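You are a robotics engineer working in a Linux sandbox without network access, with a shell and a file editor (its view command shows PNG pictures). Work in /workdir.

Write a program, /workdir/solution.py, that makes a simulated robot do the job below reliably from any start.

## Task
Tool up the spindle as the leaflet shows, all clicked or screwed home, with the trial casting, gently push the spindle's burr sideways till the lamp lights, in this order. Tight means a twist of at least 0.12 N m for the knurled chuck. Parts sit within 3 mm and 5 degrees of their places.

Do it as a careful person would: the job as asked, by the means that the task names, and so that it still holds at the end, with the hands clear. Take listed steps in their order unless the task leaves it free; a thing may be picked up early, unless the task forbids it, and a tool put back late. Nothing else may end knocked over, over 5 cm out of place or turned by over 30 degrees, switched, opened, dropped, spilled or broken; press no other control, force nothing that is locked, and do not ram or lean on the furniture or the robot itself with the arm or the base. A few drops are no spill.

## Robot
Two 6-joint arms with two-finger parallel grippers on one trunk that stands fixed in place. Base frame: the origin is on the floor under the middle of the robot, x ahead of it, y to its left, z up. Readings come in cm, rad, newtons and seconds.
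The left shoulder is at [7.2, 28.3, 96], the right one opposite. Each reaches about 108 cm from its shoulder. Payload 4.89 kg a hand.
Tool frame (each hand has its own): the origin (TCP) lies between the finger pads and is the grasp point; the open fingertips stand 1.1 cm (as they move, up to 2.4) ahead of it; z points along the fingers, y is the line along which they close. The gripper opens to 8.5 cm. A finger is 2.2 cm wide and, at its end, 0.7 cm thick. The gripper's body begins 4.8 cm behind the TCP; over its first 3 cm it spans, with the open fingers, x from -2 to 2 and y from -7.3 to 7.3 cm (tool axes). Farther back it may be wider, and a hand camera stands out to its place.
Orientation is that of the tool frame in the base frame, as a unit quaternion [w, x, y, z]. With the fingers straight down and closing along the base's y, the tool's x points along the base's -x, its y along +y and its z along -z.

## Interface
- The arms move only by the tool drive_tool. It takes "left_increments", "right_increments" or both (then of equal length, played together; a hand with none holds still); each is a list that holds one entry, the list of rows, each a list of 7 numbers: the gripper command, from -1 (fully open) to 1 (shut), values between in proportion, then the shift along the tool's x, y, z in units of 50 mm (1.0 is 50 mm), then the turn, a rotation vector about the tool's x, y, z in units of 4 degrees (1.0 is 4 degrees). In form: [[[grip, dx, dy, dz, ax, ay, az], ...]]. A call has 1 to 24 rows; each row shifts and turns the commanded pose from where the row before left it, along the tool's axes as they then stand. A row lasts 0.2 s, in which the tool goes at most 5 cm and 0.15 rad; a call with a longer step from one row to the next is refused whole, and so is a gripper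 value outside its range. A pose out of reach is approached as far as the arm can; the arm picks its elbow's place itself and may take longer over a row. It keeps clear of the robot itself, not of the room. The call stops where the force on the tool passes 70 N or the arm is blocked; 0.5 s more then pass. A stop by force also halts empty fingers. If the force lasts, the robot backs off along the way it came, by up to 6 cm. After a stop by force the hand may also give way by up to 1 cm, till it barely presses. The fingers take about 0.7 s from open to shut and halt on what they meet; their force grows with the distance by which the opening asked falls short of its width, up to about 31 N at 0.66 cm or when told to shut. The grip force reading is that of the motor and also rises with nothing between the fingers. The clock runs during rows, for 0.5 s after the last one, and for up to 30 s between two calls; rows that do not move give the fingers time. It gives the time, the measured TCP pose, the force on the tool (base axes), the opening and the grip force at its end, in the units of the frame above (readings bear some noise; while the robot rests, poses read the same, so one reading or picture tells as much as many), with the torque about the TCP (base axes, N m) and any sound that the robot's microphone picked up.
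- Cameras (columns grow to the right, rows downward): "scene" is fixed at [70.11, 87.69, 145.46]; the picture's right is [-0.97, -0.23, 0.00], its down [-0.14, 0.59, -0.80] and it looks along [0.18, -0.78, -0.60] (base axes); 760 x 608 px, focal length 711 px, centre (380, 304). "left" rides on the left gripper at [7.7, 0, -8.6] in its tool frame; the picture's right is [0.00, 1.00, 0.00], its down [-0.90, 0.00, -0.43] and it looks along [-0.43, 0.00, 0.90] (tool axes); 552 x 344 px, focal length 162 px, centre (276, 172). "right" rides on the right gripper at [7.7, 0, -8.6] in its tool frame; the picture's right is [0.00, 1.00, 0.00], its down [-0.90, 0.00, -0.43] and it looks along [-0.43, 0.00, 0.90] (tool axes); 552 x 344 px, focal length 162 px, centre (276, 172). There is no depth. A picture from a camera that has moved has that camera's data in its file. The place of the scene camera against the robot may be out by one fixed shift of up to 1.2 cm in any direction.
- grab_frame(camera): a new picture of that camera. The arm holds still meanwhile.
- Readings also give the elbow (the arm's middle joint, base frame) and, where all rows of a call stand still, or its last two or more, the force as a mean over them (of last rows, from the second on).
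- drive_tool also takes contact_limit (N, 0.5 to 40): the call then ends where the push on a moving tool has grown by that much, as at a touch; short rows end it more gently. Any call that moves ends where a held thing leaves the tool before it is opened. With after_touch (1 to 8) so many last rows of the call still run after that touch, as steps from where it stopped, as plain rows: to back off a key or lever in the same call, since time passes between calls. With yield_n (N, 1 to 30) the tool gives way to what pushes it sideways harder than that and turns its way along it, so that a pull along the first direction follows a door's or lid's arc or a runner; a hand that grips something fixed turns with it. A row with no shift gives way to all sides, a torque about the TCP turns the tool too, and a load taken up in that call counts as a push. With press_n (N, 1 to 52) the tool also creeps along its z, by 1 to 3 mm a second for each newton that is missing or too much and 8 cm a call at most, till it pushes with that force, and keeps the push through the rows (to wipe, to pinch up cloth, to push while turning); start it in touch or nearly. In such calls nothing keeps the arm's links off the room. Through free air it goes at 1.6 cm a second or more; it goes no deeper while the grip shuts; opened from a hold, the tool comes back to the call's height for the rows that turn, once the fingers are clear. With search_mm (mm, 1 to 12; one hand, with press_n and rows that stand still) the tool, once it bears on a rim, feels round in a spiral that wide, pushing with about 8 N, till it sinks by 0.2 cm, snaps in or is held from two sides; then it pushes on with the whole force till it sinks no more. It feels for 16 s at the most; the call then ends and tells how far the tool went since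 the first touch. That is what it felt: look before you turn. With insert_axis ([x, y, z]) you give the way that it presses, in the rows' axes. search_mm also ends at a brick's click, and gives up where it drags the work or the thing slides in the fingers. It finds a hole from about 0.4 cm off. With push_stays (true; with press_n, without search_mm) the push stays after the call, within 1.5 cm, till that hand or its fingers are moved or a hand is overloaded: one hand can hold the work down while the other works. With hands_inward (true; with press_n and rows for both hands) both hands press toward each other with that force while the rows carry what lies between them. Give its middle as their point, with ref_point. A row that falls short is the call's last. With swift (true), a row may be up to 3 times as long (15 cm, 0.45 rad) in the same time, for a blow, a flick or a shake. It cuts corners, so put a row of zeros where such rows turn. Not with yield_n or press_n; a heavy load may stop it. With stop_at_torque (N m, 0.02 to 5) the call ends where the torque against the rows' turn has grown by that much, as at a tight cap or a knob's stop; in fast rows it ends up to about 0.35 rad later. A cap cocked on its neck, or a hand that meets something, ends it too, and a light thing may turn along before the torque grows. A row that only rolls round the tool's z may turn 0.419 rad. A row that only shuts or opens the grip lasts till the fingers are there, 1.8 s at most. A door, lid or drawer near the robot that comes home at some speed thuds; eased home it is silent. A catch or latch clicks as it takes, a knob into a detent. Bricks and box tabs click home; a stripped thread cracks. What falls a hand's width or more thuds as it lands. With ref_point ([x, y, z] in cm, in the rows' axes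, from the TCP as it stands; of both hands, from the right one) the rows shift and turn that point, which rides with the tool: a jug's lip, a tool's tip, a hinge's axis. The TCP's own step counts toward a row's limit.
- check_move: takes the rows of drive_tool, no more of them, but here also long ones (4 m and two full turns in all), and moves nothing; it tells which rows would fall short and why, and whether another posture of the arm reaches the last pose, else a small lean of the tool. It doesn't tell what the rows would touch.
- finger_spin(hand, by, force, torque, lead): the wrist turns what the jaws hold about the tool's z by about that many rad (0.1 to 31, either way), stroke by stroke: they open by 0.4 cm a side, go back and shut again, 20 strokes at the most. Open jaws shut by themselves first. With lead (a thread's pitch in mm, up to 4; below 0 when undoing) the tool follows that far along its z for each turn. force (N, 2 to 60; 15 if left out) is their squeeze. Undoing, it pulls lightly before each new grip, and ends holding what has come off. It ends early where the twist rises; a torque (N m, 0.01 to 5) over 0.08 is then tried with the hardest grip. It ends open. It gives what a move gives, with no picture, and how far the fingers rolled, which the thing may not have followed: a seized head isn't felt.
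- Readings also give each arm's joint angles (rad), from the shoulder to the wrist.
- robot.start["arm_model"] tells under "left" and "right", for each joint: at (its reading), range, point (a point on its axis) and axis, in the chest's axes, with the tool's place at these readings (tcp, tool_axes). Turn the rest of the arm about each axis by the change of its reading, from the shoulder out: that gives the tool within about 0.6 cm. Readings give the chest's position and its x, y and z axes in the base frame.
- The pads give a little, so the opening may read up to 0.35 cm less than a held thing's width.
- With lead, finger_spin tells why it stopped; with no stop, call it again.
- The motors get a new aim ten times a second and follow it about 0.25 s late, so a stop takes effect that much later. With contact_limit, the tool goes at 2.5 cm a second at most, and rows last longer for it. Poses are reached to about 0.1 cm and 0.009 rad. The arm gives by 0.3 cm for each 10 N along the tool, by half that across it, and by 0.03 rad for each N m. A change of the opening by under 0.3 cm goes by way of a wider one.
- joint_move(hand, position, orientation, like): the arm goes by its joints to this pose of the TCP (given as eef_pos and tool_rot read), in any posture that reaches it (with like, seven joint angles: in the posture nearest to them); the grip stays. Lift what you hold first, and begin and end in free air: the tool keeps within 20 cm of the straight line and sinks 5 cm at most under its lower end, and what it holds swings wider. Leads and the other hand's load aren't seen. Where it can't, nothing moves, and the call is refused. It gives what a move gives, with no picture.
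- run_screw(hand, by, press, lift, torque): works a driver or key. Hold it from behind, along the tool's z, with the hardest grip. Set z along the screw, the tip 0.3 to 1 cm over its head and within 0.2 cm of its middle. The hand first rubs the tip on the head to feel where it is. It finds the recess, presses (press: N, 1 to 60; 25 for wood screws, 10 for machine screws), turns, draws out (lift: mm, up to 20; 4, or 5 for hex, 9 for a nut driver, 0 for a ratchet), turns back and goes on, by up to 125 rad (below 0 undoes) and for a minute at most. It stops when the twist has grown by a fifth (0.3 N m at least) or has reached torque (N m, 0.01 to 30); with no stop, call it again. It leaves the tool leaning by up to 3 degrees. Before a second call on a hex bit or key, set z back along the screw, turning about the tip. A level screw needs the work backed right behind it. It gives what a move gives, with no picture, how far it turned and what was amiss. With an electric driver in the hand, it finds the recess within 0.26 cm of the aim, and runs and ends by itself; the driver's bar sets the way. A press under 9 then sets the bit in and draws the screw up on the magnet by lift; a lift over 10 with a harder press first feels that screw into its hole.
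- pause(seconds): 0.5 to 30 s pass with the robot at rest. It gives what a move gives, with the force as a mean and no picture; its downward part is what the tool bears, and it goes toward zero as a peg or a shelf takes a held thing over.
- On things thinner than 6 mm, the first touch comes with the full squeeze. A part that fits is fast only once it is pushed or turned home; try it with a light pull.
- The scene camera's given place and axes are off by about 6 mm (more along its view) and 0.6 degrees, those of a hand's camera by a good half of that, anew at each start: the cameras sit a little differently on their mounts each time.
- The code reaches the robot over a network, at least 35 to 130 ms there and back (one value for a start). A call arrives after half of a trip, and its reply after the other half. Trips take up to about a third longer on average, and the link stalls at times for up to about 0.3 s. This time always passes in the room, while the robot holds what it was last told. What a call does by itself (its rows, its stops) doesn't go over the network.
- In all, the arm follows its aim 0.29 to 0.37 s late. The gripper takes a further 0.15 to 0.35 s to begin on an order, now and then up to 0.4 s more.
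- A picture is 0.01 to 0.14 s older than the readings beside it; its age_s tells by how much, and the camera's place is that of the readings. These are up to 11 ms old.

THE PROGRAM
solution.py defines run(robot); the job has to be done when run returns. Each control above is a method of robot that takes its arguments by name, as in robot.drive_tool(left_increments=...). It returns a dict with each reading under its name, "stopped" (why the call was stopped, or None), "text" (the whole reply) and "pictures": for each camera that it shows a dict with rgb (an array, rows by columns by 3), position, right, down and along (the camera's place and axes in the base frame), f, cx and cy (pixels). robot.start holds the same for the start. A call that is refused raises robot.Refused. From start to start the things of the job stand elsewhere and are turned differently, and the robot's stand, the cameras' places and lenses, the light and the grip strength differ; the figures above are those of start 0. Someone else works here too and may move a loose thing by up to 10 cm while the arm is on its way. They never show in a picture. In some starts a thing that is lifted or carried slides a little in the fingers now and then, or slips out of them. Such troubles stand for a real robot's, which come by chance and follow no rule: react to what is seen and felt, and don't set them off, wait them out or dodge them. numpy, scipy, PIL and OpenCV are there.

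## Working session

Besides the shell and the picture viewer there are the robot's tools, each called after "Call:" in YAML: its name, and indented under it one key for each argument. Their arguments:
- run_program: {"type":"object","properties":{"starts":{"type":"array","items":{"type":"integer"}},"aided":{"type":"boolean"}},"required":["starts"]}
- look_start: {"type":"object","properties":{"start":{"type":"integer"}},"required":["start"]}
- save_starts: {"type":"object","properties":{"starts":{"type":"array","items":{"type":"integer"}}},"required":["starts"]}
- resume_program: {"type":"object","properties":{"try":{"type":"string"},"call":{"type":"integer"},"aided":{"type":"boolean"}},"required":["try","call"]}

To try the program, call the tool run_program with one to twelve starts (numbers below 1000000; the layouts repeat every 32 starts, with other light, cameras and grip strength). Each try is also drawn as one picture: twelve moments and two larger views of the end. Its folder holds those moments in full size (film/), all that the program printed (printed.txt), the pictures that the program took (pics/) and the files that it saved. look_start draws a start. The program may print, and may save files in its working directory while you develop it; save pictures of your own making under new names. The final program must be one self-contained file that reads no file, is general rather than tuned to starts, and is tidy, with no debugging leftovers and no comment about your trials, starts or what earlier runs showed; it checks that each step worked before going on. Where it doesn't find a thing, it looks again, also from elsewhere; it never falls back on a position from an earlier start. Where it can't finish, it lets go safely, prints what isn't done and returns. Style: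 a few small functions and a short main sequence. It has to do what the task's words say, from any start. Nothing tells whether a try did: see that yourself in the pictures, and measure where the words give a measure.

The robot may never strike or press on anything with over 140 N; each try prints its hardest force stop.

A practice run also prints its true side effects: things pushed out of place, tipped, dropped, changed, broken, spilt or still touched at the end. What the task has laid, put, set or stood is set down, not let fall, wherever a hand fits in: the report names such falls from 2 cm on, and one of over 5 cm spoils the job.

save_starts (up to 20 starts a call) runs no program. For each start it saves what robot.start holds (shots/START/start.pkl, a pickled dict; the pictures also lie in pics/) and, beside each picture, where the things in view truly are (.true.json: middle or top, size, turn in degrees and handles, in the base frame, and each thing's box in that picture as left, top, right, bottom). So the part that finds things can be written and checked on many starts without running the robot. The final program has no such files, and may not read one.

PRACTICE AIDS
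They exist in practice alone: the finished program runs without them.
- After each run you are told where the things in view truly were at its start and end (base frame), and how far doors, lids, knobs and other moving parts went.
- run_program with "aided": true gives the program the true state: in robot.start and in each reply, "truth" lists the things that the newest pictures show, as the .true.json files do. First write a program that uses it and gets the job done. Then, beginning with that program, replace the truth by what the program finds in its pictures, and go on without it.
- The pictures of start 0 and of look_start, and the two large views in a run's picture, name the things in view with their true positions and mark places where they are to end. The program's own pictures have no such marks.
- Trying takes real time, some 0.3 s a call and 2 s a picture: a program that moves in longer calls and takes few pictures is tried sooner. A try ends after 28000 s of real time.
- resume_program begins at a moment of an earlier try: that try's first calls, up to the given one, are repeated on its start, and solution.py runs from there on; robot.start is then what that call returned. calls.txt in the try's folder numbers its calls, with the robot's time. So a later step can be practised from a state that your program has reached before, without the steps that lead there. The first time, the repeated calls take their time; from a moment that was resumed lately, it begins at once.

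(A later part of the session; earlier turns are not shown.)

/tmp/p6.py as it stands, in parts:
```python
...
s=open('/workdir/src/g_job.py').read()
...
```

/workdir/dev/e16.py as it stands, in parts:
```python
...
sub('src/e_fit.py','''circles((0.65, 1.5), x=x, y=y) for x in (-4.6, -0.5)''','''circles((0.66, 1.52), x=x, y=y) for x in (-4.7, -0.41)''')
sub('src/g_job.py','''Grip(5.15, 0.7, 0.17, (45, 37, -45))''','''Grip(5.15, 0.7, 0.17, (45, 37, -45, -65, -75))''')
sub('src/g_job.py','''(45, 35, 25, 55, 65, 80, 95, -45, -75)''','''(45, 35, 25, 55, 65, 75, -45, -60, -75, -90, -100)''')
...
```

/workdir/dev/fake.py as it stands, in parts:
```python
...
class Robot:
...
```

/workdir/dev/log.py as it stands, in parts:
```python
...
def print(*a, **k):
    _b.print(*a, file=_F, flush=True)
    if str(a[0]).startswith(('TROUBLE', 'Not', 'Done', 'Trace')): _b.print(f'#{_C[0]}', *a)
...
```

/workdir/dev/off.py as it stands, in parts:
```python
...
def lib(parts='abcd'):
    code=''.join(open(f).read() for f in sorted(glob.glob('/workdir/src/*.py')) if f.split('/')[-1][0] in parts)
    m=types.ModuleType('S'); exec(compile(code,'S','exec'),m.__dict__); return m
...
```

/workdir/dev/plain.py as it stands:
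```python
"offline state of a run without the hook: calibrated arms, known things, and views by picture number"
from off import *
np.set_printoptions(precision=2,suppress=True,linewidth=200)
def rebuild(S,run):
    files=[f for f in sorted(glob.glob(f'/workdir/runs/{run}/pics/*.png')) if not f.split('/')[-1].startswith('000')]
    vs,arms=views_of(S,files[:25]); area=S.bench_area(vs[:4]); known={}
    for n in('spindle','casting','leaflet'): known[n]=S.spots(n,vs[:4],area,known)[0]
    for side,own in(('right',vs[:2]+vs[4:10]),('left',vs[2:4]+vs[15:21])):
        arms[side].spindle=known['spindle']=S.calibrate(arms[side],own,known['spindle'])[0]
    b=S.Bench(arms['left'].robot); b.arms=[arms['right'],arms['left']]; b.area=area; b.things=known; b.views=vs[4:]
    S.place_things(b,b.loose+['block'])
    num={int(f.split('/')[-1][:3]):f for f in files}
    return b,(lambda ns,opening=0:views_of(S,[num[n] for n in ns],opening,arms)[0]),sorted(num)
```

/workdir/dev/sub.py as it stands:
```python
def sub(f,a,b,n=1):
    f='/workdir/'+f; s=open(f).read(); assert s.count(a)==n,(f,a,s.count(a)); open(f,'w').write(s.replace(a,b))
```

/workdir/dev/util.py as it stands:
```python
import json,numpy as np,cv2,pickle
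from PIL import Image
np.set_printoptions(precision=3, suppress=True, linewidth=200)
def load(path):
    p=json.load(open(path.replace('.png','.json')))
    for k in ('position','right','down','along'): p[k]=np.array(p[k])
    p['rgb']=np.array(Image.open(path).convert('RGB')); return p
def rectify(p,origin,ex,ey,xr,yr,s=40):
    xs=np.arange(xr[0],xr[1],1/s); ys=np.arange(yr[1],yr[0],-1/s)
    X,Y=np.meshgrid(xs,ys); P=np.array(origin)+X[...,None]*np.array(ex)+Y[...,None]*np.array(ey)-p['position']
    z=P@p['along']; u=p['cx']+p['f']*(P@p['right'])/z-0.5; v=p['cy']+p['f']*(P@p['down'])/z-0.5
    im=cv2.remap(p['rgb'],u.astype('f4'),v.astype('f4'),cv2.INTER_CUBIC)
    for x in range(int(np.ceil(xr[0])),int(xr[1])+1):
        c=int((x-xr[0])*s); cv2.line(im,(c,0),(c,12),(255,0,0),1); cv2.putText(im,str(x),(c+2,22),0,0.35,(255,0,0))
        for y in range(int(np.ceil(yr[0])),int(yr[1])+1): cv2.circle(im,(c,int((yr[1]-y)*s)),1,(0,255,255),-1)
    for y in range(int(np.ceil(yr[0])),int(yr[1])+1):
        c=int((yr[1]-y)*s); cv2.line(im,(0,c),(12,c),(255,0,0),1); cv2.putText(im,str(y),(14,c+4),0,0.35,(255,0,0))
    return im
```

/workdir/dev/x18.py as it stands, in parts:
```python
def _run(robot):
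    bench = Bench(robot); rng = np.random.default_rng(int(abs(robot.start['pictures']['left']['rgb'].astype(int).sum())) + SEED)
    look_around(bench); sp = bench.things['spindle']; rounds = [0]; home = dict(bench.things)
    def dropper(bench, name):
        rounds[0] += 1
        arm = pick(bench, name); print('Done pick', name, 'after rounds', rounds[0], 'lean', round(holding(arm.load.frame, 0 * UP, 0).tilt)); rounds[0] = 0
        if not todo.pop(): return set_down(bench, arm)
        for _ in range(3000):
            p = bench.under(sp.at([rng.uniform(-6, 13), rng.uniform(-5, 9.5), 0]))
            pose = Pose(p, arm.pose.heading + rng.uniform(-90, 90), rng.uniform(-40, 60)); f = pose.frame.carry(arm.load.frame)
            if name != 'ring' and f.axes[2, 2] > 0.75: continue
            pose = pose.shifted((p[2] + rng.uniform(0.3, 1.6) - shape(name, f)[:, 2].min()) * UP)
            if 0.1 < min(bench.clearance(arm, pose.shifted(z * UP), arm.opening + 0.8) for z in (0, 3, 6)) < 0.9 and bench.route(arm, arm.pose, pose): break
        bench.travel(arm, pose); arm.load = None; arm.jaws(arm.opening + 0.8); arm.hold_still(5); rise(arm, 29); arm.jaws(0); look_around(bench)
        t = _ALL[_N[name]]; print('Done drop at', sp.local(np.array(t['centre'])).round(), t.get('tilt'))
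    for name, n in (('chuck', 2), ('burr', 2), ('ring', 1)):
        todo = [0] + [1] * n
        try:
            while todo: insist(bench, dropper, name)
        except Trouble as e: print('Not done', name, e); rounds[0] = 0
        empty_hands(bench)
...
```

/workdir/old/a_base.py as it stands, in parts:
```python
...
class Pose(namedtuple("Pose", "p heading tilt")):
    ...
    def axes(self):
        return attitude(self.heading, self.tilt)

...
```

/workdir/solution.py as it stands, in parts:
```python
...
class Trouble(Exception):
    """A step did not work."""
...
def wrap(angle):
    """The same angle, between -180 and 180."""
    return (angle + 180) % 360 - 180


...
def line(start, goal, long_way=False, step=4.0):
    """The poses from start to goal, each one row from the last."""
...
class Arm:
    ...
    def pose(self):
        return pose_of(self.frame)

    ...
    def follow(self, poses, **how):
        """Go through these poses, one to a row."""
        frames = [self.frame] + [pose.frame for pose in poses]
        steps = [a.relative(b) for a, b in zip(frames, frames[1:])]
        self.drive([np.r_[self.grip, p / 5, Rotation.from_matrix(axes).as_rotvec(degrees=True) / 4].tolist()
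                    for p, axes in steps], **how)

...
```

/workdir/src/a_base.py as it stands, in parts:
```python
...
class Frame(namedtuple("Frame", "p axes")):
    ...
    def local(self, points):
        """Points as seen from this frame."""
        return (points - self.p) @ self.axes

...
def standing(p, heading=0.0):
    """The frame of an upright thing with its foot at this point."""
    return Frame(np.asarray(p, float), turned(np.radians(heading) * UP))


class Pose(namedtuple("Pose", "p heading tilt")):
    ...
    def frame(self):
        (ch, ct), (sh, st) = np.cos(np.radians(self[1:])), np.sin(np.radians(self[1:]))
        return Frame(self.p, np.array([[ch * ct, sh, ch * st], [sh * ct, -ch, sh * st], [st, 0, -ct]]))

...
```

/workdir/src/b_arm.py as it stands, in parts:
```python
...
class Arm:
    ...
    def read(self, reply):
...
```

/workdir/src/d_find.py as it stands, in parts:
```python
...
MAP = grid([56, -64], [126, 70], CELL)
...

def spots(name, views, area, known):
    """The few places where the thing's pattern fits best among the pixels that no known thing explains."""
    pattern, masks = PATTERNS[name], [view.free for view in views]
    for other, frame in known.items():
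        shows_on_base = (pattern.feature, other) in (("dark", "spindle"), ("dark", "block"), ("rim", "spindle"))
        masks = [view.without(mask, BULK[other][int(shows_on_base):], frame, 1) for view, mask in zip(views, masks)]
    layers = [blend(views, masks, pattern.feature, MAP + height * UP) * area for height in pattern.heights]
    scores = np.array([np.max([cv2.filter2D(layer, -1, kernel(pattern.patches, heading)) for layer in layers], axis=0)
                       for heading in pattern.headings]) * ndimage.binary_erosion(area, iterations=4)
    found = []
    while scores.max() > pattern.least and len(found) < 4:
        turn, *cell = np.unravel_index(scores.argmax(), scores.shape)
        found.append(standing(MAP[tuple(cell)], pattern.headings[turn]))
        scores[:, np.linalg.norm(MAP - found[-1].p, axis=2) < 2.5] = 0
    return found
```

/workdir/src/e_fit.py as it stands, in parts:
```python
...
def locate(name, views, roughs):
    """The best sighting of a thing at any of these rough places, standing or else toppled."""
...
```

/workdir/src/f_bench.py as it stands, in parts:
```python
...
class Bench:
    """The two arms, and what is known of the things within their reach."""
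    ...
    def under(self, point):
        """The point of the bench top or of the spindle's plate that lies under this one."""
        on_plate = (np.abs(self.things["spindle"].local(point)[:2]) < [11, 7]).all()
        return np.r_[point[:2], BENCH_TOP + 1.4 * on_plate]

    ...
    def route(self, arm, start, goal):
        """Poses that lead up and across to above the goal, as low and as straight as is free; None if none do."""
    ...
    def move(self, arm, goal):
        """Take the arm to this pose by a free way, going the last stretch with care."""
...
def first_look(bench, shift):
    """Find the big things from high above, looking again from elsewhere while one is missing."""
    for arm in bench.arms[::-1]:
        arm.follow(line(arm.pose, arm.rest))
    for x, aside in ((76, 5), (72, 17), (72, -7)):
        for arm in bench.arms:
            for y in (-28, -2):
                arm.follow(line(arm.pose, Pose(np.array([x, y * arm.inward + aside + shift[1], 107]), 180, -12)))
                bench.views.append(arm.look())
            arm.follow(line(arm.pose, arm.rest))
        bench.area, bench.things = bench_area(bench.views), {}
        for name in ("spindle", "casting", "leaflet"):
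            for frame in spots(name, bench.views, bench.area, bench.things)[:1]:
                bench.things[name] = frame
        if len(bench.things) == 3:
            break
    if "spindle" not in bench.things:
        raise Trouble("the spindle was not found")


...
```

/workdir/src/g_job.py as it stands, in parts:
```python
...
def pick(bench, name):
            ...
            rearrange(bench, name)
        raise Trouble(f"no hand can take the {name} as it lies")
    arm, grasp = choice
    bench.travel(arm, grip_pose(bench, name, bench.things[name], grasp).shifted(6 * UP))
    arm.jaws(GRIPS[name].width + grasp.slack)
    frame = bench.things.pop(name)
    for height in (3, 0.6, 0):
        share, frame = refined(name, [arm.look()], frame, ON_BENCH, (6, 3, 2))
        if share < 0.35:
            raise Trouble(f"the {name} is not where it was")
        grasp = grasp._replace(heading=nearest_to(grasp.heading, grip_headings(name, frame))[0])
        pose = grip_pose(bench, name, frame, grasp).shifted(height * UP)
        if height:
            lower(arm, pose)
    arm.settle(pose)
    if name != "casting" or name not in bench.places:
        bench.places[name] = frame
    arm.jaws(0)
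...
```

```bash
cd /workdir/dev; cat off.py | head -40; cat > t39.py <<'E'
from plain import *
import sys
S=lib('abcdefg')
for k in range(int(sys.argv[1]),int(sys.argv[2])):
    run=f'057_start{k}'
    b,views,nums=rebuild(S,run)
    known={n:f for n,f in b.things.items() if n in('spindle','casting','leaflet','boot','block')}
    r=[s._replace(p=b.under(s.p)) for s in S.spots('ring',b.views,b.area,known)]; s=S.locate('ring',b.views,r)
    others=[x for x in r if np.linalg.norm(x.p-s.frame.p)>2]
    o=S.locate('ring',b.views,others)
    known['ring']=s.frame
    r2=[x._replace(p=b.under(x.p)) for x in S.spots('ring',b.views,b.area,known)]; o2=S.locate('ring',b.views,r2)
    print(k,sorted(b.things),len(r),round(s.share,2),s.frame.p,s.frame.axes[2,2],'| others',round(o.share,2),'| masked',len(r2),round(o2.share,2),o2.frame and b.things['spindle'].local(o2.frame.p),flush=True)
E
(python3 t39.py 144 150 > /tmp/a.txt &  python3 t39.py 150 156 > /tmp/b.txt; wait; cat /tmp/a.txt /tmp/b.txt | sed "s/\['block', 'boot', 'burr', 'casting', 'chuck', 'leaflet', 'ring', 'spindle'\]/all/")
```

```text
"offline helpers: fake arms and views from saved pictures"
import sys,glob,json,types,pickle,time
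sys.path.insert(0,'/workdir/dev')
import numpy as np,cv2
from util import load,Image
def lib(parts='abcd'):
    code=''.join(open(f).read() for f in sorted(glob.glob('/workdir/src/*.py')) if f.split('/')[-1][0] in parts)
    m=types.ModuleType('S'); exec(compile(code,'S','exec'),m.__dict__); return m
NOM=None
def views_of(S,files,opening=0.0,arms=None):
    st=pickle.load(open('/workdir/shots/0/start.pkl','rb'))
    rob=types.SimpleNamespace(start=st)
    if arms is None: arms={s:S.Arm(rob,s) for s in('left','right')}
    out=[]
    for f in files:
        side=f.split('_')[-1][:-4]; a=arms[side]; p=load(f)
        a0=S.Arm(rob,side); q=st['pictures'][side]
        lens=a0.frame.relative(S.Frame(np.array(q['position']),np.column_stack([q[k] for k in('right','down','along')])))
        cam=S.Frame(p['position'],np.column_stack([p[k] for k in('right','down','along')]))
        a.frame=cam.carry(lens.relative(S.Frame(np.zeros(3),np.eye(3)))); a.opening=opening
        v=S.View(a,p); v.file=f; v.raw=p['rgb']; out.append(v)
    return out,arms
def truth(start):
    T={}
    for f in glob.glob(f'/workdir/shots/{start%32}/pics/*.true.json'):
        for t in json.load(open(f))['things']: T[t['name']]=t
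    return T
def overlay(S,v,solids,frame,reach=2,zoom=5,size=(180,130),feature=None,gain=1):
    pts,n,tg,stg=S.edges(v,solids,frame,reach); stg=stg*0.08
    px=v.project(frame.at(pts)); c=(px.min(0)+px.max(0))/2 if len(px) else v.project(frame.p)
    o=c-np.array(size)/2
    M=np.array([[zoom,0,-o[0]*zoom],[0,zoom,-o[1]*zoom]],float)
    src=v.raw if feature is None else np.dstack([np.clip(getattr(v,feature)*200+40,0,255).astype('u1')]*3)
    im=cv2.warpAffine(np.clip(src*float(gain),0,255).astype('u1'),M,(size[0]*zoom,size[1]*zoom),flags=cv2.INTER_CUBIC)
    for a,b,s in zip(px,tg,stg):
        cv2.circle(im,tuple(((a-o)*zoom).round().astype(int)),1,(0,255,0),-1)
        if s>0.03: cv2.circle(im,tuple(((b-o)*zoom).round().astype(int)),1,(255,0,0),-1)
    return im
def sheet(ims,cols,out='/workdir/dev/v.png'):
    ims=list(ims)+[np.zeros_like(ims[0])]*(-len(ims)%cols)
144 all 4 0.82 [ 88.28 -11.61  74.  ] 1.0 | others 0.26 | masked 4 0.26 [ 0.98 -0.18  1.4 ]
145 all 4 0.86 [ 68.83 -10.07  74.  ] 1.0 | others 0.22 | masked 4 0.22 [ 0.98 -0.36  2.37]
146 all 4 0.83 [ 73.64 -23.33  74.  ] 0.9999999999999999 | others 0.15 | masked 4 0.25 [1.15 0.41 1.4 ]
147 all 4 0.86 [93.51  2.02 74.  ] 0.9999999999999999 | others 0.2 | masked 4 0.2 [ 1.24 -0.31  2.41]
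148 all 4 0.77 [ 82.74 -22.12  74.  ] 1.0 | others 0.2 | masked 4 0.2 [ 1.5  -0.35  2.37]
149 all 3 0.84 [91.11  7.11 74.  ] 1.0 | others 0.26 | masked 2 0.26 [0.84 0.13 1.4 ]
150 all 4 0.91 [ 88.92 -14.23  74.  ] 1.0 | others 0.18 | masked 4 0.28 [ 0.6  -0.24  2.37]
151 all 4 0.86 [88.71  7.01 74.  ] 1.0 | others 0.21 | masked 4 0.24 [ 7.87 -3.88  1.4 ]
152 all 4 0.98 [ 73.31 -12.25  74.  ] 1.0 | others 0.15 | masked 4 0.21 [ 0.8  -0.41  2.41]
153 all 4 0.96 [ 77.17 -28.98  74.  ] 0.9999999999999999 | others 0.08 | masked 4 0.2 [-7.24 -5.41  1.4 ]
154 all 4 0.89 [93.02 -1.41 74.  ] 0.9999999999999999 | others 0.08 | masked 4 0.25 [ 1.09 -0.04  2.37]
155 all 3 0.87 [93.32  0.68 74.  ] 1.0 | others 0.2 | masked 2 0.2 [ 0.9  -0.19  1.4 ]
```

```bash
cd /workdir/dev; cat > t40.py <<'E'
from plain import *
import sys
S=lib('abcdefg')
src=open('/workdir/src/d_find.py').read()
src=src[src.index('def spots'):].replace('def spots','def spots2').replace("found.append(standing(MAP[tuple(cell)], pattern.headings[turn]))","found.append(standing(MAP[tuple(cell)], pattern.headings[turn])); SC.append(round(float(scores.max()),2))")
S.SC=[]; exec(src,S.__dict__)
for k in range(int(sys.argv[1]),int(sys.argv[2])):
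    run=f'057_start{k}'
    b,views,nums=rebuild(S,run); S.SC.clear()
    known={n:f for n,f in b.things.items() if n in('spindle','casting','leaflet','boot','block')}
    t=time.process_time(); r=S.spots2('ring',b.views,b.area,known)
    print(k,[(s,bool(np.linalg.norm(x.p-b.things['ring'].p)<1.5)) for s,x in zip(S.SC,r)],round(time.process_time()-t,1),flush=True)
E
(python3 t40.py 144 150 > /tmp/a.txt &  python3 t40.py 150 156 > /tmp/b.txt; wait; cat /tmp/a.txt /tmp/b.txt)
```

```text
144 [(0.28, True), (0.14, False), (0.14, False), (0.13, False)] 0.5
145 [(0.32, True), (0.16, False), (0.14, False), (0.14, False)] 0.5
146 [(0.29, True), (0.15, False), (0.15, False), (0.14, False)] 0.5
147 [(0.27, True), (0.14, False), (0.14, False), (0.13, False)] 0.5
148 [(0.25, True), (0.15, False), (0.14, False), (0.14, False)] 0.5
149 [(0.28, True), (0.14, False), (0.13, False)] 0.5
150 [(0.29, True), (0.15, False), (0.14, False), (0.13, False)] 0.4
151 [(0.31, True), (0.14, False), (0.13, False), (0.13, False)] 0.5
152 [(0.36, True), (0.15, False), (0.15, False), (0.14, False)] 0.8
153 [(0.27, True), (0.15, False), (0.14, False), (0.14, False)] 0.5
154 [(0.31, True), (0.17, False), (0.15, False), (0.15, False)] 0.5
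155 [(0.27, True), (0.14, False), (0.12, False)] 0.5
```

```bash
cd /workdir; python3 - <<'E'
import sys; sys.path.insert(0,'dev')
from sub import sub
sub('src/g_job.py','''        if share < 0.35:
            raise Trouble(f"the {name} is not where it was")''','''        if share < 0.25:
            raise Trouble(f"the {name} is not where it was")''')
E
sed -e "s/(('chuck', 2), ('burr', 2), ('ring', 1))/(('ring', 2), ('chuck', 1))/" dev/x18.py > dev/x19.py
cat src/*.py dev/log.py dev/x19.py > solution.py; python3 -c "import ast;ast.parse(open('solution.py').read())"; grep -n "share < 0" src/*.py
```

```text
src/f_bench.py:137:    if share < 0.35:
src/g_job.py:145:        if share < 0.25:
```

Call:
run_program:
  starts: [12,3]
  aided: true

```text
start 12: the program ran to its end; ended at 358 s after 193 calls; force stops 0; side effects: ts ring is still touched; picture: runs/062_start12/film.png
truly, at the start (base frame, cm): rubber boot middle [96.9, 2.6, 75.6], turned 167.0 degrees; clamp ring middle [75.0, -25.5, 74.5], turned -16.0 degrees; knurled chuck middle [71.6, -36.3, 75.6], turned 13.0 degrees; round burr middle [90.2, -14.3, 76.4], turned 171.0 degrees; trial casting middle [81.0, 42.3, 76.3], turned -126.0 degrees; test spindle middle [80.0, 3.0, 79.4], turned -90.0 degrees; test spindle nose middle [80.0, 3.0, 88.5], turned to 0.0 degrees (shut -4.0, open 4.0); test spindle gimbal middle [80.0, 3.0, 84.6], turned to 0.0 degrees (shut -4.0, open 4.0)
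truly, at the end (base frame, cm): rubber boot middle [96.9, 2.6, 75.6], turned 167.0 degrees; clamp ring middle [86.6, -13.6, 78.5], turned 132.0 degrees; knurled chuck middle [71.6, -36.3, 75.6], turned 13.0 degrees; round burr middle [92.2, -13.8, 74.6], turned 66.0 degrees; trial casting middle [81.0, 42.3, 76.3], turned -126.0 degrees; test spindle middle [80.0, 3.0, 79.4], turned -90.0 degrees; tapered burr middle [91.5, -22.0, 76.9], turned -90.0 degrees; barrel burr middle [91.5, -30.0, 76.8], turned -90.0 degrees; test spindle gimbal middle [80.0, 3.0, 84.6], turned to 0.0 degrees (shut -4.0, open 4.0); test spindle nose middle [80.0, 3.0, 88.5], turned to 0.0 degrees (shut -4.0, open 4.0)
truly, parts that move: test spindle nose turns from -4 (shut) to 4 (open) degrees: 0 at the start, 0 to 0 on the way, 0 at the end; test spindle gimbal turns from -4 (shut) to 4 (open) degrees: 0 at the start, 0 to 0 on the way, 0 at the end
#74 Done pick ring after rounds 1 lean 45
#100 Done drop at [15.  3.  0.] 0
#114 Done pick ring after rounds 1 lean 45
#139 Done drop at [16.  8.  0.] 0
#152 Done pick ring after rounds 1 lean 38
#153 TROUBLE the right arm did not arrive (stopped in row 2 (right hand): the held 
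#193 Done pick ring after rounds 1 lean 45
#193 Traceback (most recent call last):
  File "solution.py", line 1308, in run
    try: _run(robot)
         ~~~~^^^^^^^
  File "solution.py", line 1329, in _run
    while todo: insist(bench, dropper, name)
                ~~~~~~^^^^^^^^^^^^^^^^^^^^^^
  File "solution.py", line 1223, in insist
    return step(bench, name)
  File "solution.py", line 1317, in dropper
    if not todo.pop(): return set_down(bench, arm)
           ~~~~~~~~^^
IndexError: pop from empty list

start 3: the program ran to its end; ended at 536 s after 284 calls; force stops 0; side effects: none; picture: runs/062_start3/film.png
truly, at the start (base frame, cm): rubber boot middle [73.7, -36.8, 75.6], turned 129.0 degrees; clamp ring middle [87.0, -45.6, 74.5], turned -104.0 degrees; knurled chuck middle [107.0, -32.9, 75.6], turned 116.0 degrees; round burr middle [84.6, -16.3, 76.4], turned -100.0 degrees; trial casting middle [86.5, 23.7, 76.3], turned 26.0 degrees; test spindle middle [80.0, -2.0, 79.4], turned -90.0 degrees; test spindle nose middle [80.0, -2.0, 88.5], turned to 0.0 degrees (shut -4.0, open 4.0); test spindle gimbal middle [80.0, -2.0, 84.6], turned to 0.0 degrees (shut -4.0, open 4.0)
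truly, at the end (base frame, cm): clamp ring middle [78.7, -23.0, 74.5], turned -40.0 degrees; knurled chuck middle [87.2, -15.4, 75.6], turned -157.0 degrees; round burr middle [85.0, -17.5, 74.6], turned -147.0 degrees; trial casting middle [86.5, 23.7, 76.3], turned 26.0 degrees; test spindle middle [80.0, -2.0, 79.4], turned -90.0 degrees; test spindle nose middle [80.0, -2.0, 88.5], turned to 0.0 degrees (shut -4.0, open 4.0); test spindle gimbal middle [80.0, -2.0, 84.6], turned to 0.0 degrees (shut -4.0, open 4.0); barrel burr middle [91.5, -35.0, 76.8], turned -90.0 degrees
truly, parts that move: test spindle nose turns from -4 (shut) to 4 (open) degrees: 0 at the start, 0 to 0 on the way, 0 at the end; test spindle gimbal turns from -4 (shut) to 4 (open) degrees: 0 at the start, 0 to 0 on the way, 0 at the end
#73 Done pick ring after rounds 1 lean 45
#74 TROUBLE the right arm did not arrive (stopped in row 24 (right hand): the held
#116 Done pick ring after rounds 1 lean 45
#145 Done drop at [4. 5. 2.] 180
#204 Done pick ring after rounds 2 lean 45
#230 Done pick chuck after rounds 1 lean 45
#256 Done drop at [13.  7.  2.] 0
#268 Done pick chuck after rounds 1 lean 45
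```

```bash
cd /workdir; for r in 062_start12 062_start3; do echo == $r; grep -E "locate (burr|ring)|TROUBLE|Done|heard|grasp|pinch" runs/$r/log.txt | cut -c1-260; done
```

```text
== 062_start12
locate ring 0.95 [ 75.1 -25.6  74. ] [0. 0. 1.] true [75.0, -25.5, 74.5] 0
locate burr 0.9 [ 90.25 -14.4   74.  ] [0. 0. 1.] true [90.2, -14.3, 76.4] 0
#59 grasp ring right 20 45 2
Done pick ring after rounds 1 lean 45
locate ring 0.77 [ 82.59 -12.45  74.  ] [0. 0. 1.] true [82.5, -12.3, 74.5] 0
locate burr 0.76 [ 90.34 -14.41  74.  ] [0. 0. 1.] true [90.2, -14.3, 76.4] 0
Done drop at [15.  3.  0.] 0
#100 grasp ring right 70 45 2
Done pick ring after rounds 1 lean 45
locate ring 0.89 [ 87.59 -12.78  74.  ] [0. 0. 1.] true [87.5, -12.7, 74.5] 0
locate burr 0.81 [ 90.5  -14.46  74.  ] [0. 0. 1.] true [90.5, -14.3, 76.4] 0
Done drop at [16.  8.  0.] 0
#139 grasp ring right -30 37 2
Done pick ring after rounds 1 lean 38
TROUBLE the right arm did not arrive (stopped in row 2 (right hand): the held 
locate ring 0.88 [ 86.57 -13.62  74.  ] [0. 0. 1.] true [86.5, -13.5, 74.5] 0
locate burr 0.65 [ 90.07 -13.05  74.27] [ 0.92 -0.37  0.12] true [92.2, -13.8, 74.6] 83
#180 grasp ring right 60 45 2
Done pick ring after rounds 1 lean 45
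== 062_start3
locate ring 0.9 [ 86.92 -45.59  74.  ] [0. 0. 1.] true [87.0, -45.6, 74.5] 0
locate burr 0.92 [ 84.49 -16.22  74.  ] [0. 0. 1.] true [84.6, -16.3, 76.4] 0
#58 grasp ring right 10 45 2
Done pick ring after rounds 1 lean 45
TROUBLE the right arm did not arrive (stopped in row 24 (right hand): the held
locate ring 0.82 [ 86.96 -45.01  74.  ] [0. 0. 1.] true [87.0, -45.1, 74.5] 180
locate burr 0.85 [ 84.55 -16.21  74.  ] [0. 0. 1.] true [84.6, -16.3, 76.4] 0
#101 grasp ring right 10 45 2
Done pick ring after rounds 1 lean 45
locate ring 0.53 [85.16 -6.36 75.4 ] [0. 0. 1.] true [85.2, -6.4, 75.9] 180
locate burr 0.86 [ 84.52 -16.24  74.  ] [0. 0. 1.] true [84.6, -16.3, 76.4] 0
Done drop at [4. 5. 2.] 180
#145 grasp ring right 20 45 2
#145 grasp ring right 20 45 2
#145 grasp ring right 20 45 2
#145 pinch right -50 -20 6.9 [ 78.73 -22.96  74.  ]
locate ring 0.98 [ 78.77 -22.97  74.  ] [0. 0. 1.] true [78.8, -23.0, 74.5] 180
locate burr 0.91 [ 84.52 -16.25  74.  ] [0. 0. 1.] true [84.6, -16.3, 76.4] 0
#189 grasp ring right 20 45 2
Done pick ring after rounds 2 lean 45
#219 grasp chuck right 20 45 2
Done pick chuck after rounds 1 lean 45
locate ring 0.9 [ 78.67 -22.92  74.  ] [0. 0. 1.] true [78.7, -23.0, 74.5] 180
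locate burr 0.71 [ 84.52 -16.23  74.  ] [0. 0. 1.] true [84.6, -16.3, 76.4] 0
Done drop at [13.  7.  2.] 0
#256 grasp chuck right 30 45 2
Done pick chuck after rounds 1 lean 45
```

View /workdir/runs/062_start3/film.png

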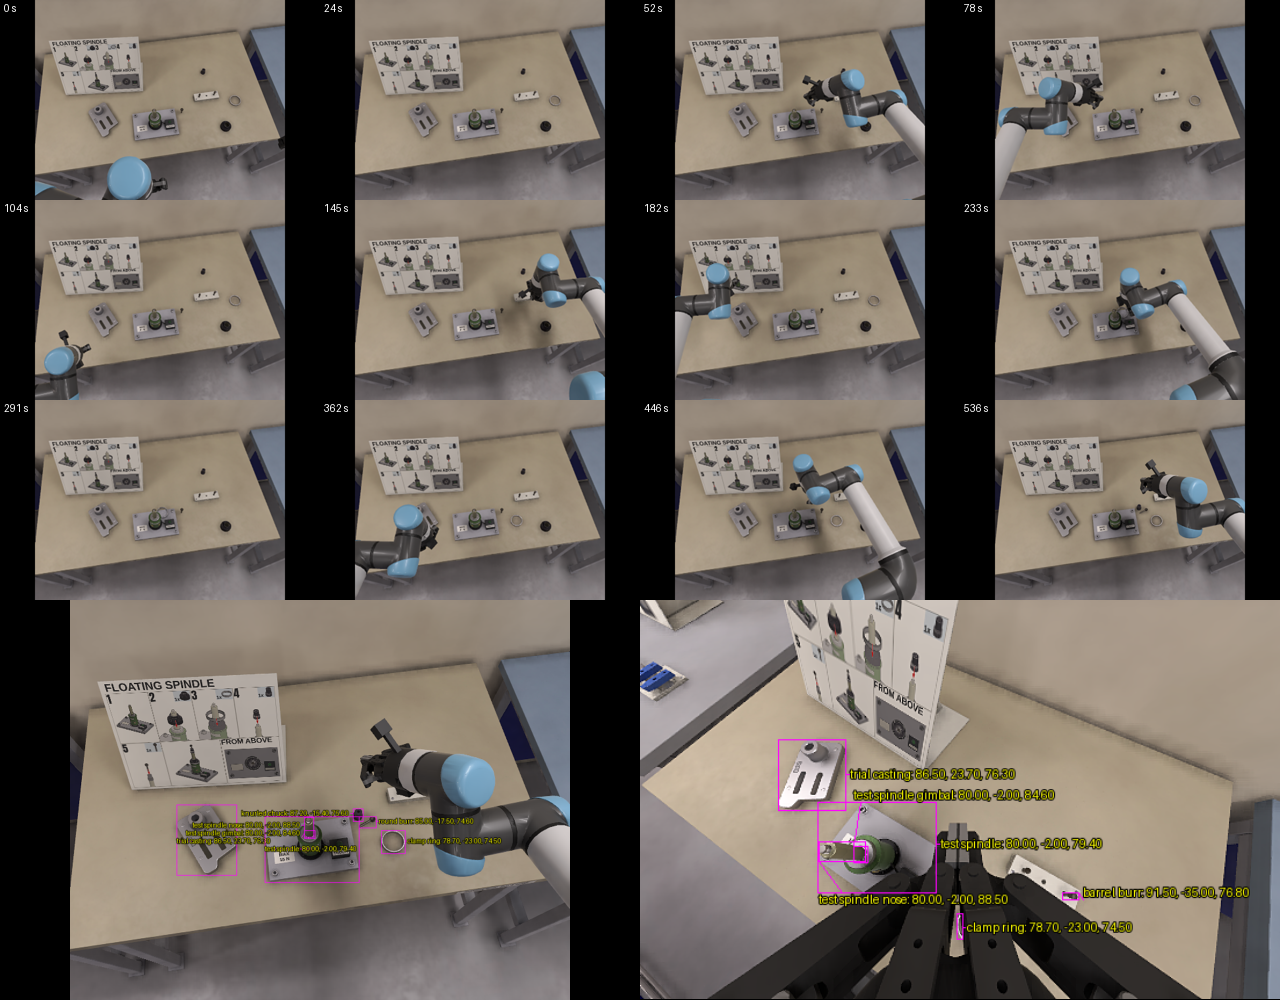

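```bash
cd /workdir; grep -l "locate ring.* 1[78][0-9]$" runs/*/log.txt; grep -h "clamp ring', \[[0-9., -]*\], 1[78][0-9]" runs/*/log.txt | head -5 | cut -c1-220; grep -l "clamp ring', \[[0-9., -]*\], 1[78][0-9]" runs/*/log.txt; tail -22 runs/062_start3/log.txt | cut -c1-200
```

```text
runs/062_start3/log.txt
Done drop at [13.  7.  2.] 0
#256 grasp chuck right 30 45 2
  #260 fit chuck share 0.76 err [-0.04  0.03 -0.02] tilt est 0.0 true 0
  #261 t504.3 r drive6 conta=4 p[ 86.31 -15.98  80.98] h30 t45 F[0.8 0.3 0.7] w3.69  
  #262 fit chuck share 0.84 err [-0.01  0.06 -0.02] tilt est 0.0 true 0
  #263 t506.1 r drive5 conta=4 p[ 86.34 -15.75  78.55] h30 t45 F[-0.1  0.1  0.7] w3.69  
  #264 fit chuck share 0.83 err [-0.02  0.07 -0.02] tilt est 0.0 true 0
  #267 t509.6 r drive2  p[ 86.3  -15.67  81.93] h30 t45 F[-0.4 -0.1 -1.3] w1.89 foot [  7.12 -13.21   3.96] 
  #268 look: held chuck true-spindle [  7.1 -13.2   5.6] tilt 0 in tool [-0.99 -0.01  2.31]
  #268 fit chuck share 0.81 err [-0.05  0.07 -0.06] tilt est 0.1 true 0
  #268 fit chuck share 0.80 err [-0.03  0.08 -0.26] tilt est 0.9 true 0
Done pick chuck after rounds 1 lean 45
  #269 t511.7 r drive6  p[ 86.19 -15.95  85.97] h30 t45 F[0.9 0.  0.1] w1.89 foot [  7.01 -13.44   8.  ] 
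  #270 t513.8 r drive2 conta=8 p[ 86.36 -15.93  83.13] h30 t45 F[ 0.9  0.1 -0.3] w1.89 foot [  7.21 -13.42   5.17] 
  #271 look: held chuck true-spindle [  7.2 -13.5   6.8] tilt 0 in tool [-1.    0.04  2.31]
  #271 fit chuck share 0.80 err [-0.06  0.08 -0.05] tilt est 0.5 true 0
  #271 fit chuck share 0.80 err [-0.05  0.08 -0.19] tilt est 0.4 true 0
  #272 t516.3 r drive8 conta=3 p[ 86.32 -15.86  79.36] h30 t45 F[ 0.   0.1 -0.7] w1.89 foot [  7.14 -13.38   1.39] 
  #273 t517.2 r drive1  p[ 86.34 -15.86  79.35] h30 t45 F[-0.3 -0.5 -0.4] w1.89 foot [  7.16 -13.38   1.38] 
  #274 t519.9 r drive10 press=2 p[ 86.38 -15.87  78.5 ] h30 t45 F[-0.5  0.  -0.3] w1.89 foot [  7.2  -13.39   0.53] 
  #275 t522.6 r drive10 press=2 p[ 86.37 -15.9   77.95] h30 t45 F[0.6 0.1 2.8] w1.89 foot [  7.2  -13.42  -0.02] 
  #276 t525.3 r drive10 press=2 p[ 86.38 -15.9   77.95] h30 t45 F[ 1.1 -0.2  1.3] w1.89 foot [  7.2  -13.43  -0.02] 
```

```bash
cd /workdir; sed -n 160,166p runs/062_start3/calls.txt | cut -c1-120; sed -n 186,192p runs/062_start3/calls.txt | cut -c1-120; cat src/*.py dev/log.py > solution.py
```

```text
160 324.5 s drive_tool
161 327.2 s drive_tool
162 328.5 s drive_tool
163 330.4 s drive_tool
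164 331.3 s drive_tool
165 333.6 s drive_tool
166 335.5 s drive_tool
186 369.9 s drive_tool
187 370.0 s grab_frame
188 372.4 s drive_tool
189 372.5 s grab_frame
190 381.2 s drive_tool
191 383.1 s drive_tool
192 388.8 s drive_tool
```

Call:
resume_program:
  try: "062_start3"
  call: 189
  aided: true

```text
start 3: the program ran to its end; ended at 639 s after 204 calls; force stops 0; side effects: none; picture: runs/063_start3/film.png
truly, at the start (base frame, cm): rubber boot middle [73.7, -36.8, 75.6], turned 129.0 degrees; clamp ring middle [87.0, -45.6, 74.5], turned -104.0 degrees; knurled chuck middle [107.0, -32.9, 75.6], turned 116.0 degrees; round burr middle [84.6, -16.3, 76.4], turned -100.0 degrees; trial casting middle [86.5, 23.7, 76.3], turned 26.0 degrees; test spindle middle [80.0, -2.0, 79.4], turned -90.0 degrees; test spindle nose middle [80.0, -2.0, 88.5], turned to 0.0 degrees (shut -4.0, open 4.0); test spindle gimbal middle [80.0, -2.0, 84.6], turned to 0.0 degrees (shut -4.0, open 4.0)
truly, at the end (base frame, cm): rubber boot middle [73.7, -36.8, 75.6], turned 129.0 degrees; clamp ring middle [78.8, -23.0, 74.5], turned -40.0 degrees; knurled chuck middle [107.0, -32.9, 75.6], turned 116.0 degrees; round burr middle [84.6, -16.3, 76.4], turned -100.0 degrees; trial casting middle [86.5, 23.7, 76.3], turned 26.0 degrees; test spindle middle [80.0, -2.0, 79.4], turned -90.0 degrees; test spindle nose middle [80.0, -2.0, 88.5], turned to 0.0 degrees (shut -4.0, open 4.0); test spindle gimbal middle [80.0, -2.0, 84.6], turned to 0.0 degrees (shut -4.0, open 4.0)
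truly, parts that move: test spindle nose turns from -4 (shut) to 4 (open) degrees: 0 at the start, 0 to 0 on the way, 0 at the end; test spindle gimbal turns from -4 (shut) to 4 (open) degrees: 0 at the start, 0 to 0 on the way, 0 at the end
#15 TROUBLE the left arm did not arrive (None)
#35 TROUBLE the left arm did not arrive (None)
#55 TROUBLE the left arm did not arrive (None)
#75 TROUBLE the left arm did not arrive (None)
#95 TROUBLE the left arm did not arrive (None)
#115 TROUBLE the left arm did not arrive (None)
#135 TROUBLE the left arm did not arrive (None)
#155 TROUBLE the left arm did not arrive (None)
#175 TROUBLE the left arm did not arrive (None)
#195 TROUBLE the left arm did not arrive (None)
#195 Not done, because the left arm did not arrive (None): click the boot home, click the ring home, screw the chuck tight, click the burr home, push the burr till the lamp lights, put the casting back.
#204 TROUBLE the left arm did not arrive (None)
```

```bash
cd /workdir; head -12 runs/063_start3/log.txt | cut -c1-330; cat dev/fake.py
```

```text
  #1 t373.7 l drive24  p[64.98 11.57 90.68] h-11 t18 F[ 1.1 -0.3  0.1] w0.0  left hand out of reach, approached as far as the arm can: row 2 (row 2: joint 6 at its end (1 is at the shoulder); short by 0.9 cm and 0.052 rad)
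  #2 t374.6 l drive1  p[64.94 11.2  90.81] h-12 t18 F[-0.4  0.1 -0.6] w0.0  left hand out of reach, approached as far as the arm can: row 1 (row 1: joint 6 at its end (1 is at the shoulder); short by 1.7 cm and 0.122 rad)
  #9 t387.1 l drive23  p[64.94 11.18 90.89] h-12 t18 F[ 0.1 -0.2  0.4] w0.0  left hand out of reach, approached as far as the arm can: row 1 (row 1: joint 6 at its end (1 is at the shoulder); short by 1.3 cm and 0.122 rad)
  #11 t388.1 l drive23  p[64.91 11.11 90.9 ] h-12 t18 F[ 0.6 -0.5  0.6] w0.0  left hand out of reach, approached as far as the arm can: row 1 (row 1: joint 6 at its end (1 is at the shoulder); short by 0.8 cm and 0.122 rad)
  #13 t389.1 l drive23  p[64.92 11.09 91.  ] h-12 t18 F[ 0.1  0.4 -0.3] w0.0  left hand out of reach, approached as far as the arm can: row 1 (row 1: joint 6 at its end (1 is at the shoulder); short by 2.0 cm and 0.122 rad)
  #14 t394.4 l drive24  p[64.79 10.99 90.97] h-12 t18 F[-0.1  0.3 -0.8] w0.0  left hand out of reach, approached as far as the arm can: row 3 (row 3: joint 6 at its end (1 is at the shoulder); short by 1.9 cm and 0.122 rad)
  #15 t395.3 l drive2  p[64.8  10.73 91.13] h-12 t18 F[ 0.8 -0.1 -0.3] w0.0  left hand out of reach, approached as far as the arm can: row 1 (row 1: joint 6 at its end (1 is at the shoulder); short by 1.7 cm and 0.122 rad)
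TROUBLE the left arm did not arrive (None)
  #22 t402.7 l drive23  p[ 64.65  10.65 103.02] h-12 t18 F[ 0.4 -0.4 -0.8] w0.0  left hand out of reach, approached as far as the arm can: row 1 (row 1: joint 6 at its end (1 is at the shoulder); short by 1.9 cm and 0.122 rad)
  #29 t415.3 l drive23  p[ 64.64  10.61 103.03] h-12 t18 F[0.2 0.6 1.2] w0.0  left hand out of reach, approached as far as the arm can: row 1 (row 1: joint 6 at its end (1 is at the shoulder); short by 1.2 cm and 0.122 rad)
  #31 t416.3 l drive23  p[ 64.65  10.52 103.12] h-12 t18 F[ 0.   0.4 -0.1] w0.0  left hand out of reach, approached as far as the arm can: row 1 (row 1: joint 6 at its end (1 is at the shoulder); short by 0.5 cm and 0.122 rad)
  #33 t417.3 l drive23  p[ 64.65  10.52 103.12] h-12 t18 F[ 0.7 -0.5 -0.2] w0.0  left hand out of reach, approached as far as the arm can: row 1 (row 1: joint 6 at its end (1 is at the shoulder); short by 1.8 cm and 0.122 rad)
"kinematic stand-in for checking the planner without the simulator"
from off import *
from scipy.spatial.transform import Rotation
import traceback
S=lib('abcdefgh')
N=dict(boot='rubber boot',ring='clamp ring',chuck='knurled chuck',burr='round burr',casting='trial casting',spindle='test spindle')
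LEAF={0:(115.7,29.5,-15),2:(115.2,30.5,-12),4:(114.8,24.1,6),13:(110.5,29,-12),16:(94.6,32.5,11),29:(99.3,37.6,6),30:(104.2,20.6,1),6:(103.4,36.1,-1)}
def world(start,rng):
    T=truth(start); W={n:S.standing([*T[k]['centre'][:2],74],T[k]['yaw']) for n,k in N.items()}
    W['block']=S.standing(W['spindle'].p+[11.5,-29,0],90)
    if start%32==2: W['burr']=S.Frame(np.array([92.56,-35.03,74.03]),S.turned(np.radians(51.7)*S.level(S.bearing([0.19,0.76])+90)))
    for _ in range(1000):
        x,y,h=LEAF.get(start%32) or (rng.uniform(94,116),rng.uniform(20,38),rng.uniform(-15,12))
        W['leaflet']=L=S.standing([x,y,74],h)
        if start%32 in LEAF or all(S.distance(S.BULK['leaflet'],L.local(S.spheres(S.BULK[n],W[n])[:,:3])).min()>4 for n in N): break
    return W
class Robot:
    def __init__(s,start,W):
        s.start=pickle.load(open(f'/workdir/shots/{start%32}/start.pkl','rb')); s.r=dict(s.start); s.rows=0; s.W=W
    def set(s,side,p,R):
        s.r[side+'_eef_pos']=p; x,y,z,w=Rotation.from_matrix(R).as_quat(); s.r[side+'_tool_rot']=[w,x,y,z]
    def drive_tool(s,**k):
        for side in('left','right'):
            if side+'_increments' in k:
                w,x,y,z=s.r[side+'_tool_rot']; R=Rotation.from_quat([x,y,z,w]).as_matrix(); p=np.array(s.r[side+'_eef_pos'],float)
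                for row in k[side+'_increments'][0]:
                    assert np.linalg.norm(row[1:4])<=1 and np.radians(4*np.linalg.norm(row[4:]))<=0.15,row
                    p=p+R@np.array(row[1:4])*5; R=R@S.turned(np.radians(4*np.array(row[4:]))); s.rows+=1
                    s.r[side+'_grip_width']=max(4.25*(1-row[0]),2.3*(abs(p[2]-94.6)<0.01))
                s.set(side,p,R)
        return dict(s.r,text='heard: snap',stopped=None)
    def joint_move(s,hand,position,orientation):
        s.r[hand+'_eef_pos']=position; s.r[hand+'_tool_rot']=orientation; return dict(s.r,stopped=None)
    Refused=ZeroDivisionError
    def finger_spin(s,**k): return dict(s.r,stopped='twist',**{'fingers rolled':25})
    def pause(s,**k): return dict(s.r,stopped=None)
def td(arm,heading,offset,**k):
    n=arm.load.name; h=S.SEAT[n]+(0.4 if offset.any() else 0)
    arm.settle(S.holding(arm.load.frame,arm.spindle.at(h*S.UP),heading)); return h
def patch(W):
    S.Arm.look=lambda self: types.SimpleNamespace(arm=self)
    S.bench_area=lambda v:None
    S.spots=lambda name,*a:[W[name]]
    S.locate=lambda name,v,r:S.Sighting(1,W[name])
    S.refined=lambda name,v,f,*a,**k:S.Sighting(1,f)
    S.calibrate=lambda arm,v,f:(f,1)
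    S.check_grip=lambda arm:None; S.holds=lambda arm:arm.load is not None; S.touch_down=td; S.creep=lambda *a,**k:None; S.lamp_is_lit=lambda arm:True
_bg=S.best_grasp
def bg(bench,name,*a):
    r=_bg(bench,name,*a); r and G.append(f'{name} {r[0].side[0]}{r[1].heading:.0f}/{r[1].lean}/{r[1].depth}'); return r
S.best_grasp=bg
if __name__=='__main__':
    for start in map(int,sys.argv[1:]) if sys.argv[1:] else range(32):
        W=world(start,np.random.default_rng(start)); patch(W); rob=Robot(start,W); G=[]; t=time.time()
        try: S.run(rob); msg='ok'
        except Exception as e: msg=repr(e)+' '+' '.join(f.name for f in traceback.extract_tb(e.__traceback__)[2:])
        print(start,rob.rows,round(time.time()-t,1),G,msg,flush=True)
```

```bash
cd /workdir; python3 - <<'E'
import sys; sys.path.insert(0,'dev')
from sub import sub
sub('src/f_bench.py','''    for arm in bench.arms[::-1]:
        arm.follow(line(arm.pose, arm.rest))
''','''    for arm in bench.arms[::-1]:
        bench.move(arm, arm.rest)
''')
E
cd dev; cat > t41.py <<'E'
from fake import *
for start in range(32):
    rob=Robot(start,None); b=S.Bench(rob); out=[]
    for arm in b.arms:
        r=b.route(arm,arm.pose,arm.rest); l=S.line(arm.pose,arm.rest)
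        d=max(min(np.linalg.norm(p.p-q.p) for q in S.line(arm.pose,arm.rest,step=0.2)) for p in r)
        out.append((len(r),len(l),round(d,1),round(max(abs(S.wrap(p.heading-180)) for p in r)),np.round(arm.pose.p).tolist()))
    print(start,out)
E
python3 t41.py | sed 's/np.float64//g' | head -32; cd ..; cat src/*.py dev/log.py > solution.py
```

```text
0 [(11, 8, (0.2), 0, [52.0, -21.0, 110.0]), (9, 6, (0.2), 0, [63.0, 33.0, 113.0])]
1 [(9, 6, (0.2), 0, [68.0, -40.0, 106.0]), (11, 8, (0.2), 0, [52.0, 20.0, 113.0])]
2 [(9, 6, (0.2), 0, [54.0, -32.0, 106.0]), (11, 8, (0.2), 0, [61.0, 22.0, 107.0])]
3 [(6, 3, (0.2), 0, [53.0, -43.0, 113.0]), (15, 12, (0.2), 0, [47.0, 5.0, 111.0])]
4 [(8, 5, (0.2), 0, [64.0, -42.0, 109.0]), (12, 9, (0.2), 0, [53.0, 19.0, 105.0])]
5 [(11, 8, (0.2), 0, [68.0, -27.0, 104.0]), (8, 5, (0.2), 0, [60.0, 41.0, 106.0])]
6 [(10, 7, (0.2), 0, [54.0, -24.0, 107.0]), (11, 8, (0.2), 0, [68.0, 30.0, 107.0])]
7 [(12, 9, (0.2), 0, [54.0, -15.0, 113.0]), (10, 7, (0.2), 0, [62.0, 31.0, 106.0])]
8 [(11, 8, (0.2), 0, [52.0, -20.0, 110.0]), (13, 10, (0.2), 0, [54.0, 13.0, 105.0])]
9 [(11, 8, (0.2), 0, [52.0, -21.0, 112.0]), (9, 6, (0.2), 0, [67.0, 37.0, 108.0])]
10 [(12, 9, (0.2), 0, [53.0, -17.0, 106.0]), (8, 5, (0.2), 0, [61.0, 35.0, 112.0])]
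11 [(9, 6, (0.2), 0, [49.0, -28.0, 108.0]), (13, 10, (0.2), 0, [55.0, 12.0, 112.0])]
12 [(10, 7, (0.2), 0, [55.0, -26.0, 104.0]), (12, 9, (0.2), 0, [53.0, 18.0, 106.0])]
13 [(10, 7, (0.2), 0, [56.0, -26.0, 112.0]), (13, 10, (0.2), 0, [55.0, 13.0, 108.0])]
14 [(10, 7, (0.2), 0, [62.0, -30.0, 105.0]), (13, 10, (0.2), 0, [54.0, 15.0, 105.0])]
15 [(8, 5, (0.2), 0, [58.0, -37.0, 108.0]), (11, 8, (0.2), 0, [52.0, 20.0, 113.0])]
16 [(10, 7, (0.2), 0, [58.0, -26.0, 112.0]), (12, 9, (0.2), 0, [62.0, 21.0, 109.0])]
17 [(9, 6, (0.2), 0, [67.0, -44.0, 108.0]), (11, 8, (0.2), 0, [57.0, 20.0, 107.0])]
18 [(11, 8, (0.2), 0, [52.0, -21.0, 109.0]), (12, 9, (0.2), 0, [54.0, 17.0, 110.0])]
19 [(11, 8, (0.2), 0, [59.0, -22.0, 112.0]), (10, 7, (0.2), 0, [62.0, 31.0, 103.0])]
20 [(9, 6, (0.2), 0, [57.0, -31.0, 112.0]), (11, 8, (0.2), 0, [52.0, 20.0, 105.0])]
21 [(13, 10, (0.2), 0, [54.0, -14.0, 105.0]), (9, 6, (0.2), 0, [67.0, 36.0, 107.0])]
22 [(9, 6, (0.2), 0, [61.0, -30.0, 113.0]), (11, 8, (0.2), 0, [52.0, 20.0, 108.0])]
23 [(11, 8, (0.2), 0, [60.0, -24.0, 106.0]), (9, 6, (0.2), 0, [65.0, 40.0, 111.0])]
24 [(8, 5, (0.2), 0, [54.0, -34.0, 105.0]), (13, 10, (0.2), 0, [55.0, 12.0, 112.0])]
25 [(9, 6, (0.2), 0, [52.0, -28.0, 108.0]), (12, 9, (0.2), 0, [59.0, 18.0, 107.0])]
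26 [(11, 8, (0.2), 0, [52.0, -20.0, 113.0]), (9, 6, (0.2), 0, [63.0, 32.0, 108.0])]
27 [(12, 9, (0.2), 0, [53.0, -17.0, 106.0]), (11, 8, (0.2), 0, [52.0, 21.0, 112.0])]
28 [(13, 10, (0.2), 0, [61.0, -16.0, 107.0]), (9, 6, (0.2), 0, [57.0, 30.0, 113.0])]
29 [(11, 8, (0.2), 0, [52.0, -21.0, 111.0]), (8, 5, (0.2), 0, [66.0, 41.0, 109.0])]
30 [(8, 5, (0.2), 0, [62.0, -40.0, 109.0]), (13, 10, (0.2), 0, [68.0, 20.0, 104.0])]
31 [(11, 8, (0.2), 0, [52.0, -22.0, 106.0]), (10, 7, (0.2), 0, [51.0, 24.0, 110.0])]
```

Call:
resume_program:
  try: "062_start3"
  call: 189
  aided: true

```text
start 3: the program ran to its end; ended at 2145 s after 889 calls; force stops 0; side effects: none; picture: runs/064_start3/film.png
truly, at the start (base frame, cm): rubber boot middle [73.7, -36.8, 75.6], turned 129.0 degrees; clamp ring middle [87.0, -45.6, 74.5], turned -104.0 degrees; knurled chuck middle [107.0, -32.9, 75.6], turned 116.0 degrees; round burr middle [84.6, -16.3, 76.4], turned -100.0 degrees; trial casting middle [86.5, 23.7, 76.3], turned 26.0 degrees; test spindle middle [80.0, -2.0, 79.4], turned -90.0 degrees; test spindle nose middle [80.0, -2.0, 88.5], turned to 0.0 degrees (shut -4.0, open 4.0); test spindle gimbal middle [80.0, -2.0, 84.6], turned to 0.0 degrees (shut -4.0, open 4.0)
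truly, at the end (base frame, cm): rubber boot middle [80.0, -2.0, 85.5], turned 169.0 degrees; clamp ring middle [80.0, -1.9, 85.2], turned -5.0 degrees; knurled chuck middle [107.0, -32.9, 75.6], turned 116.0 degrees; round burr middle [84.6, -16.3, 76.4], turned -100.0 degrees; trial casting middle [86.5, 23.7, 76.3], turned 26.0 degrees; test spindle middle [80.0, -2.0, 79.4], turned -90.0 degrees
truly, parts that move: test spindle nose turns from -4 (shut) to 4 (open) degrees: 0 at the start, -0.4 to 0.4 on the way, 0 at the end; test spindle gimbal turns from -4 (shut) to 4 (open) degrees: 0 at the start, -0.4 to 0.3 on the way, 0 at the end
#153 TROUBLE the ring did not click home
#256 TROUBLE the ring did not click home
#355 TROUBLE the ring did not click home
#456 TROUBLE the ring did not click home
#554 TROUBLE the ring did not click home
#653 TROUBLE the ring did not click home
#756 TROUBLE the ring did not click home
#853 TROUBLE the ring did not click home
#855 TROUBLE the right arm did not arrive (stopped in row 7 (right hand): the held thing left the tool; the commanded pose 
#881 TROUBLE the ring was not found
#881 Not done, because the ring was not found: click the ring home, screw the chuck tight, click the burr home, push the burr till the lamp lights, put the casting back.
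```

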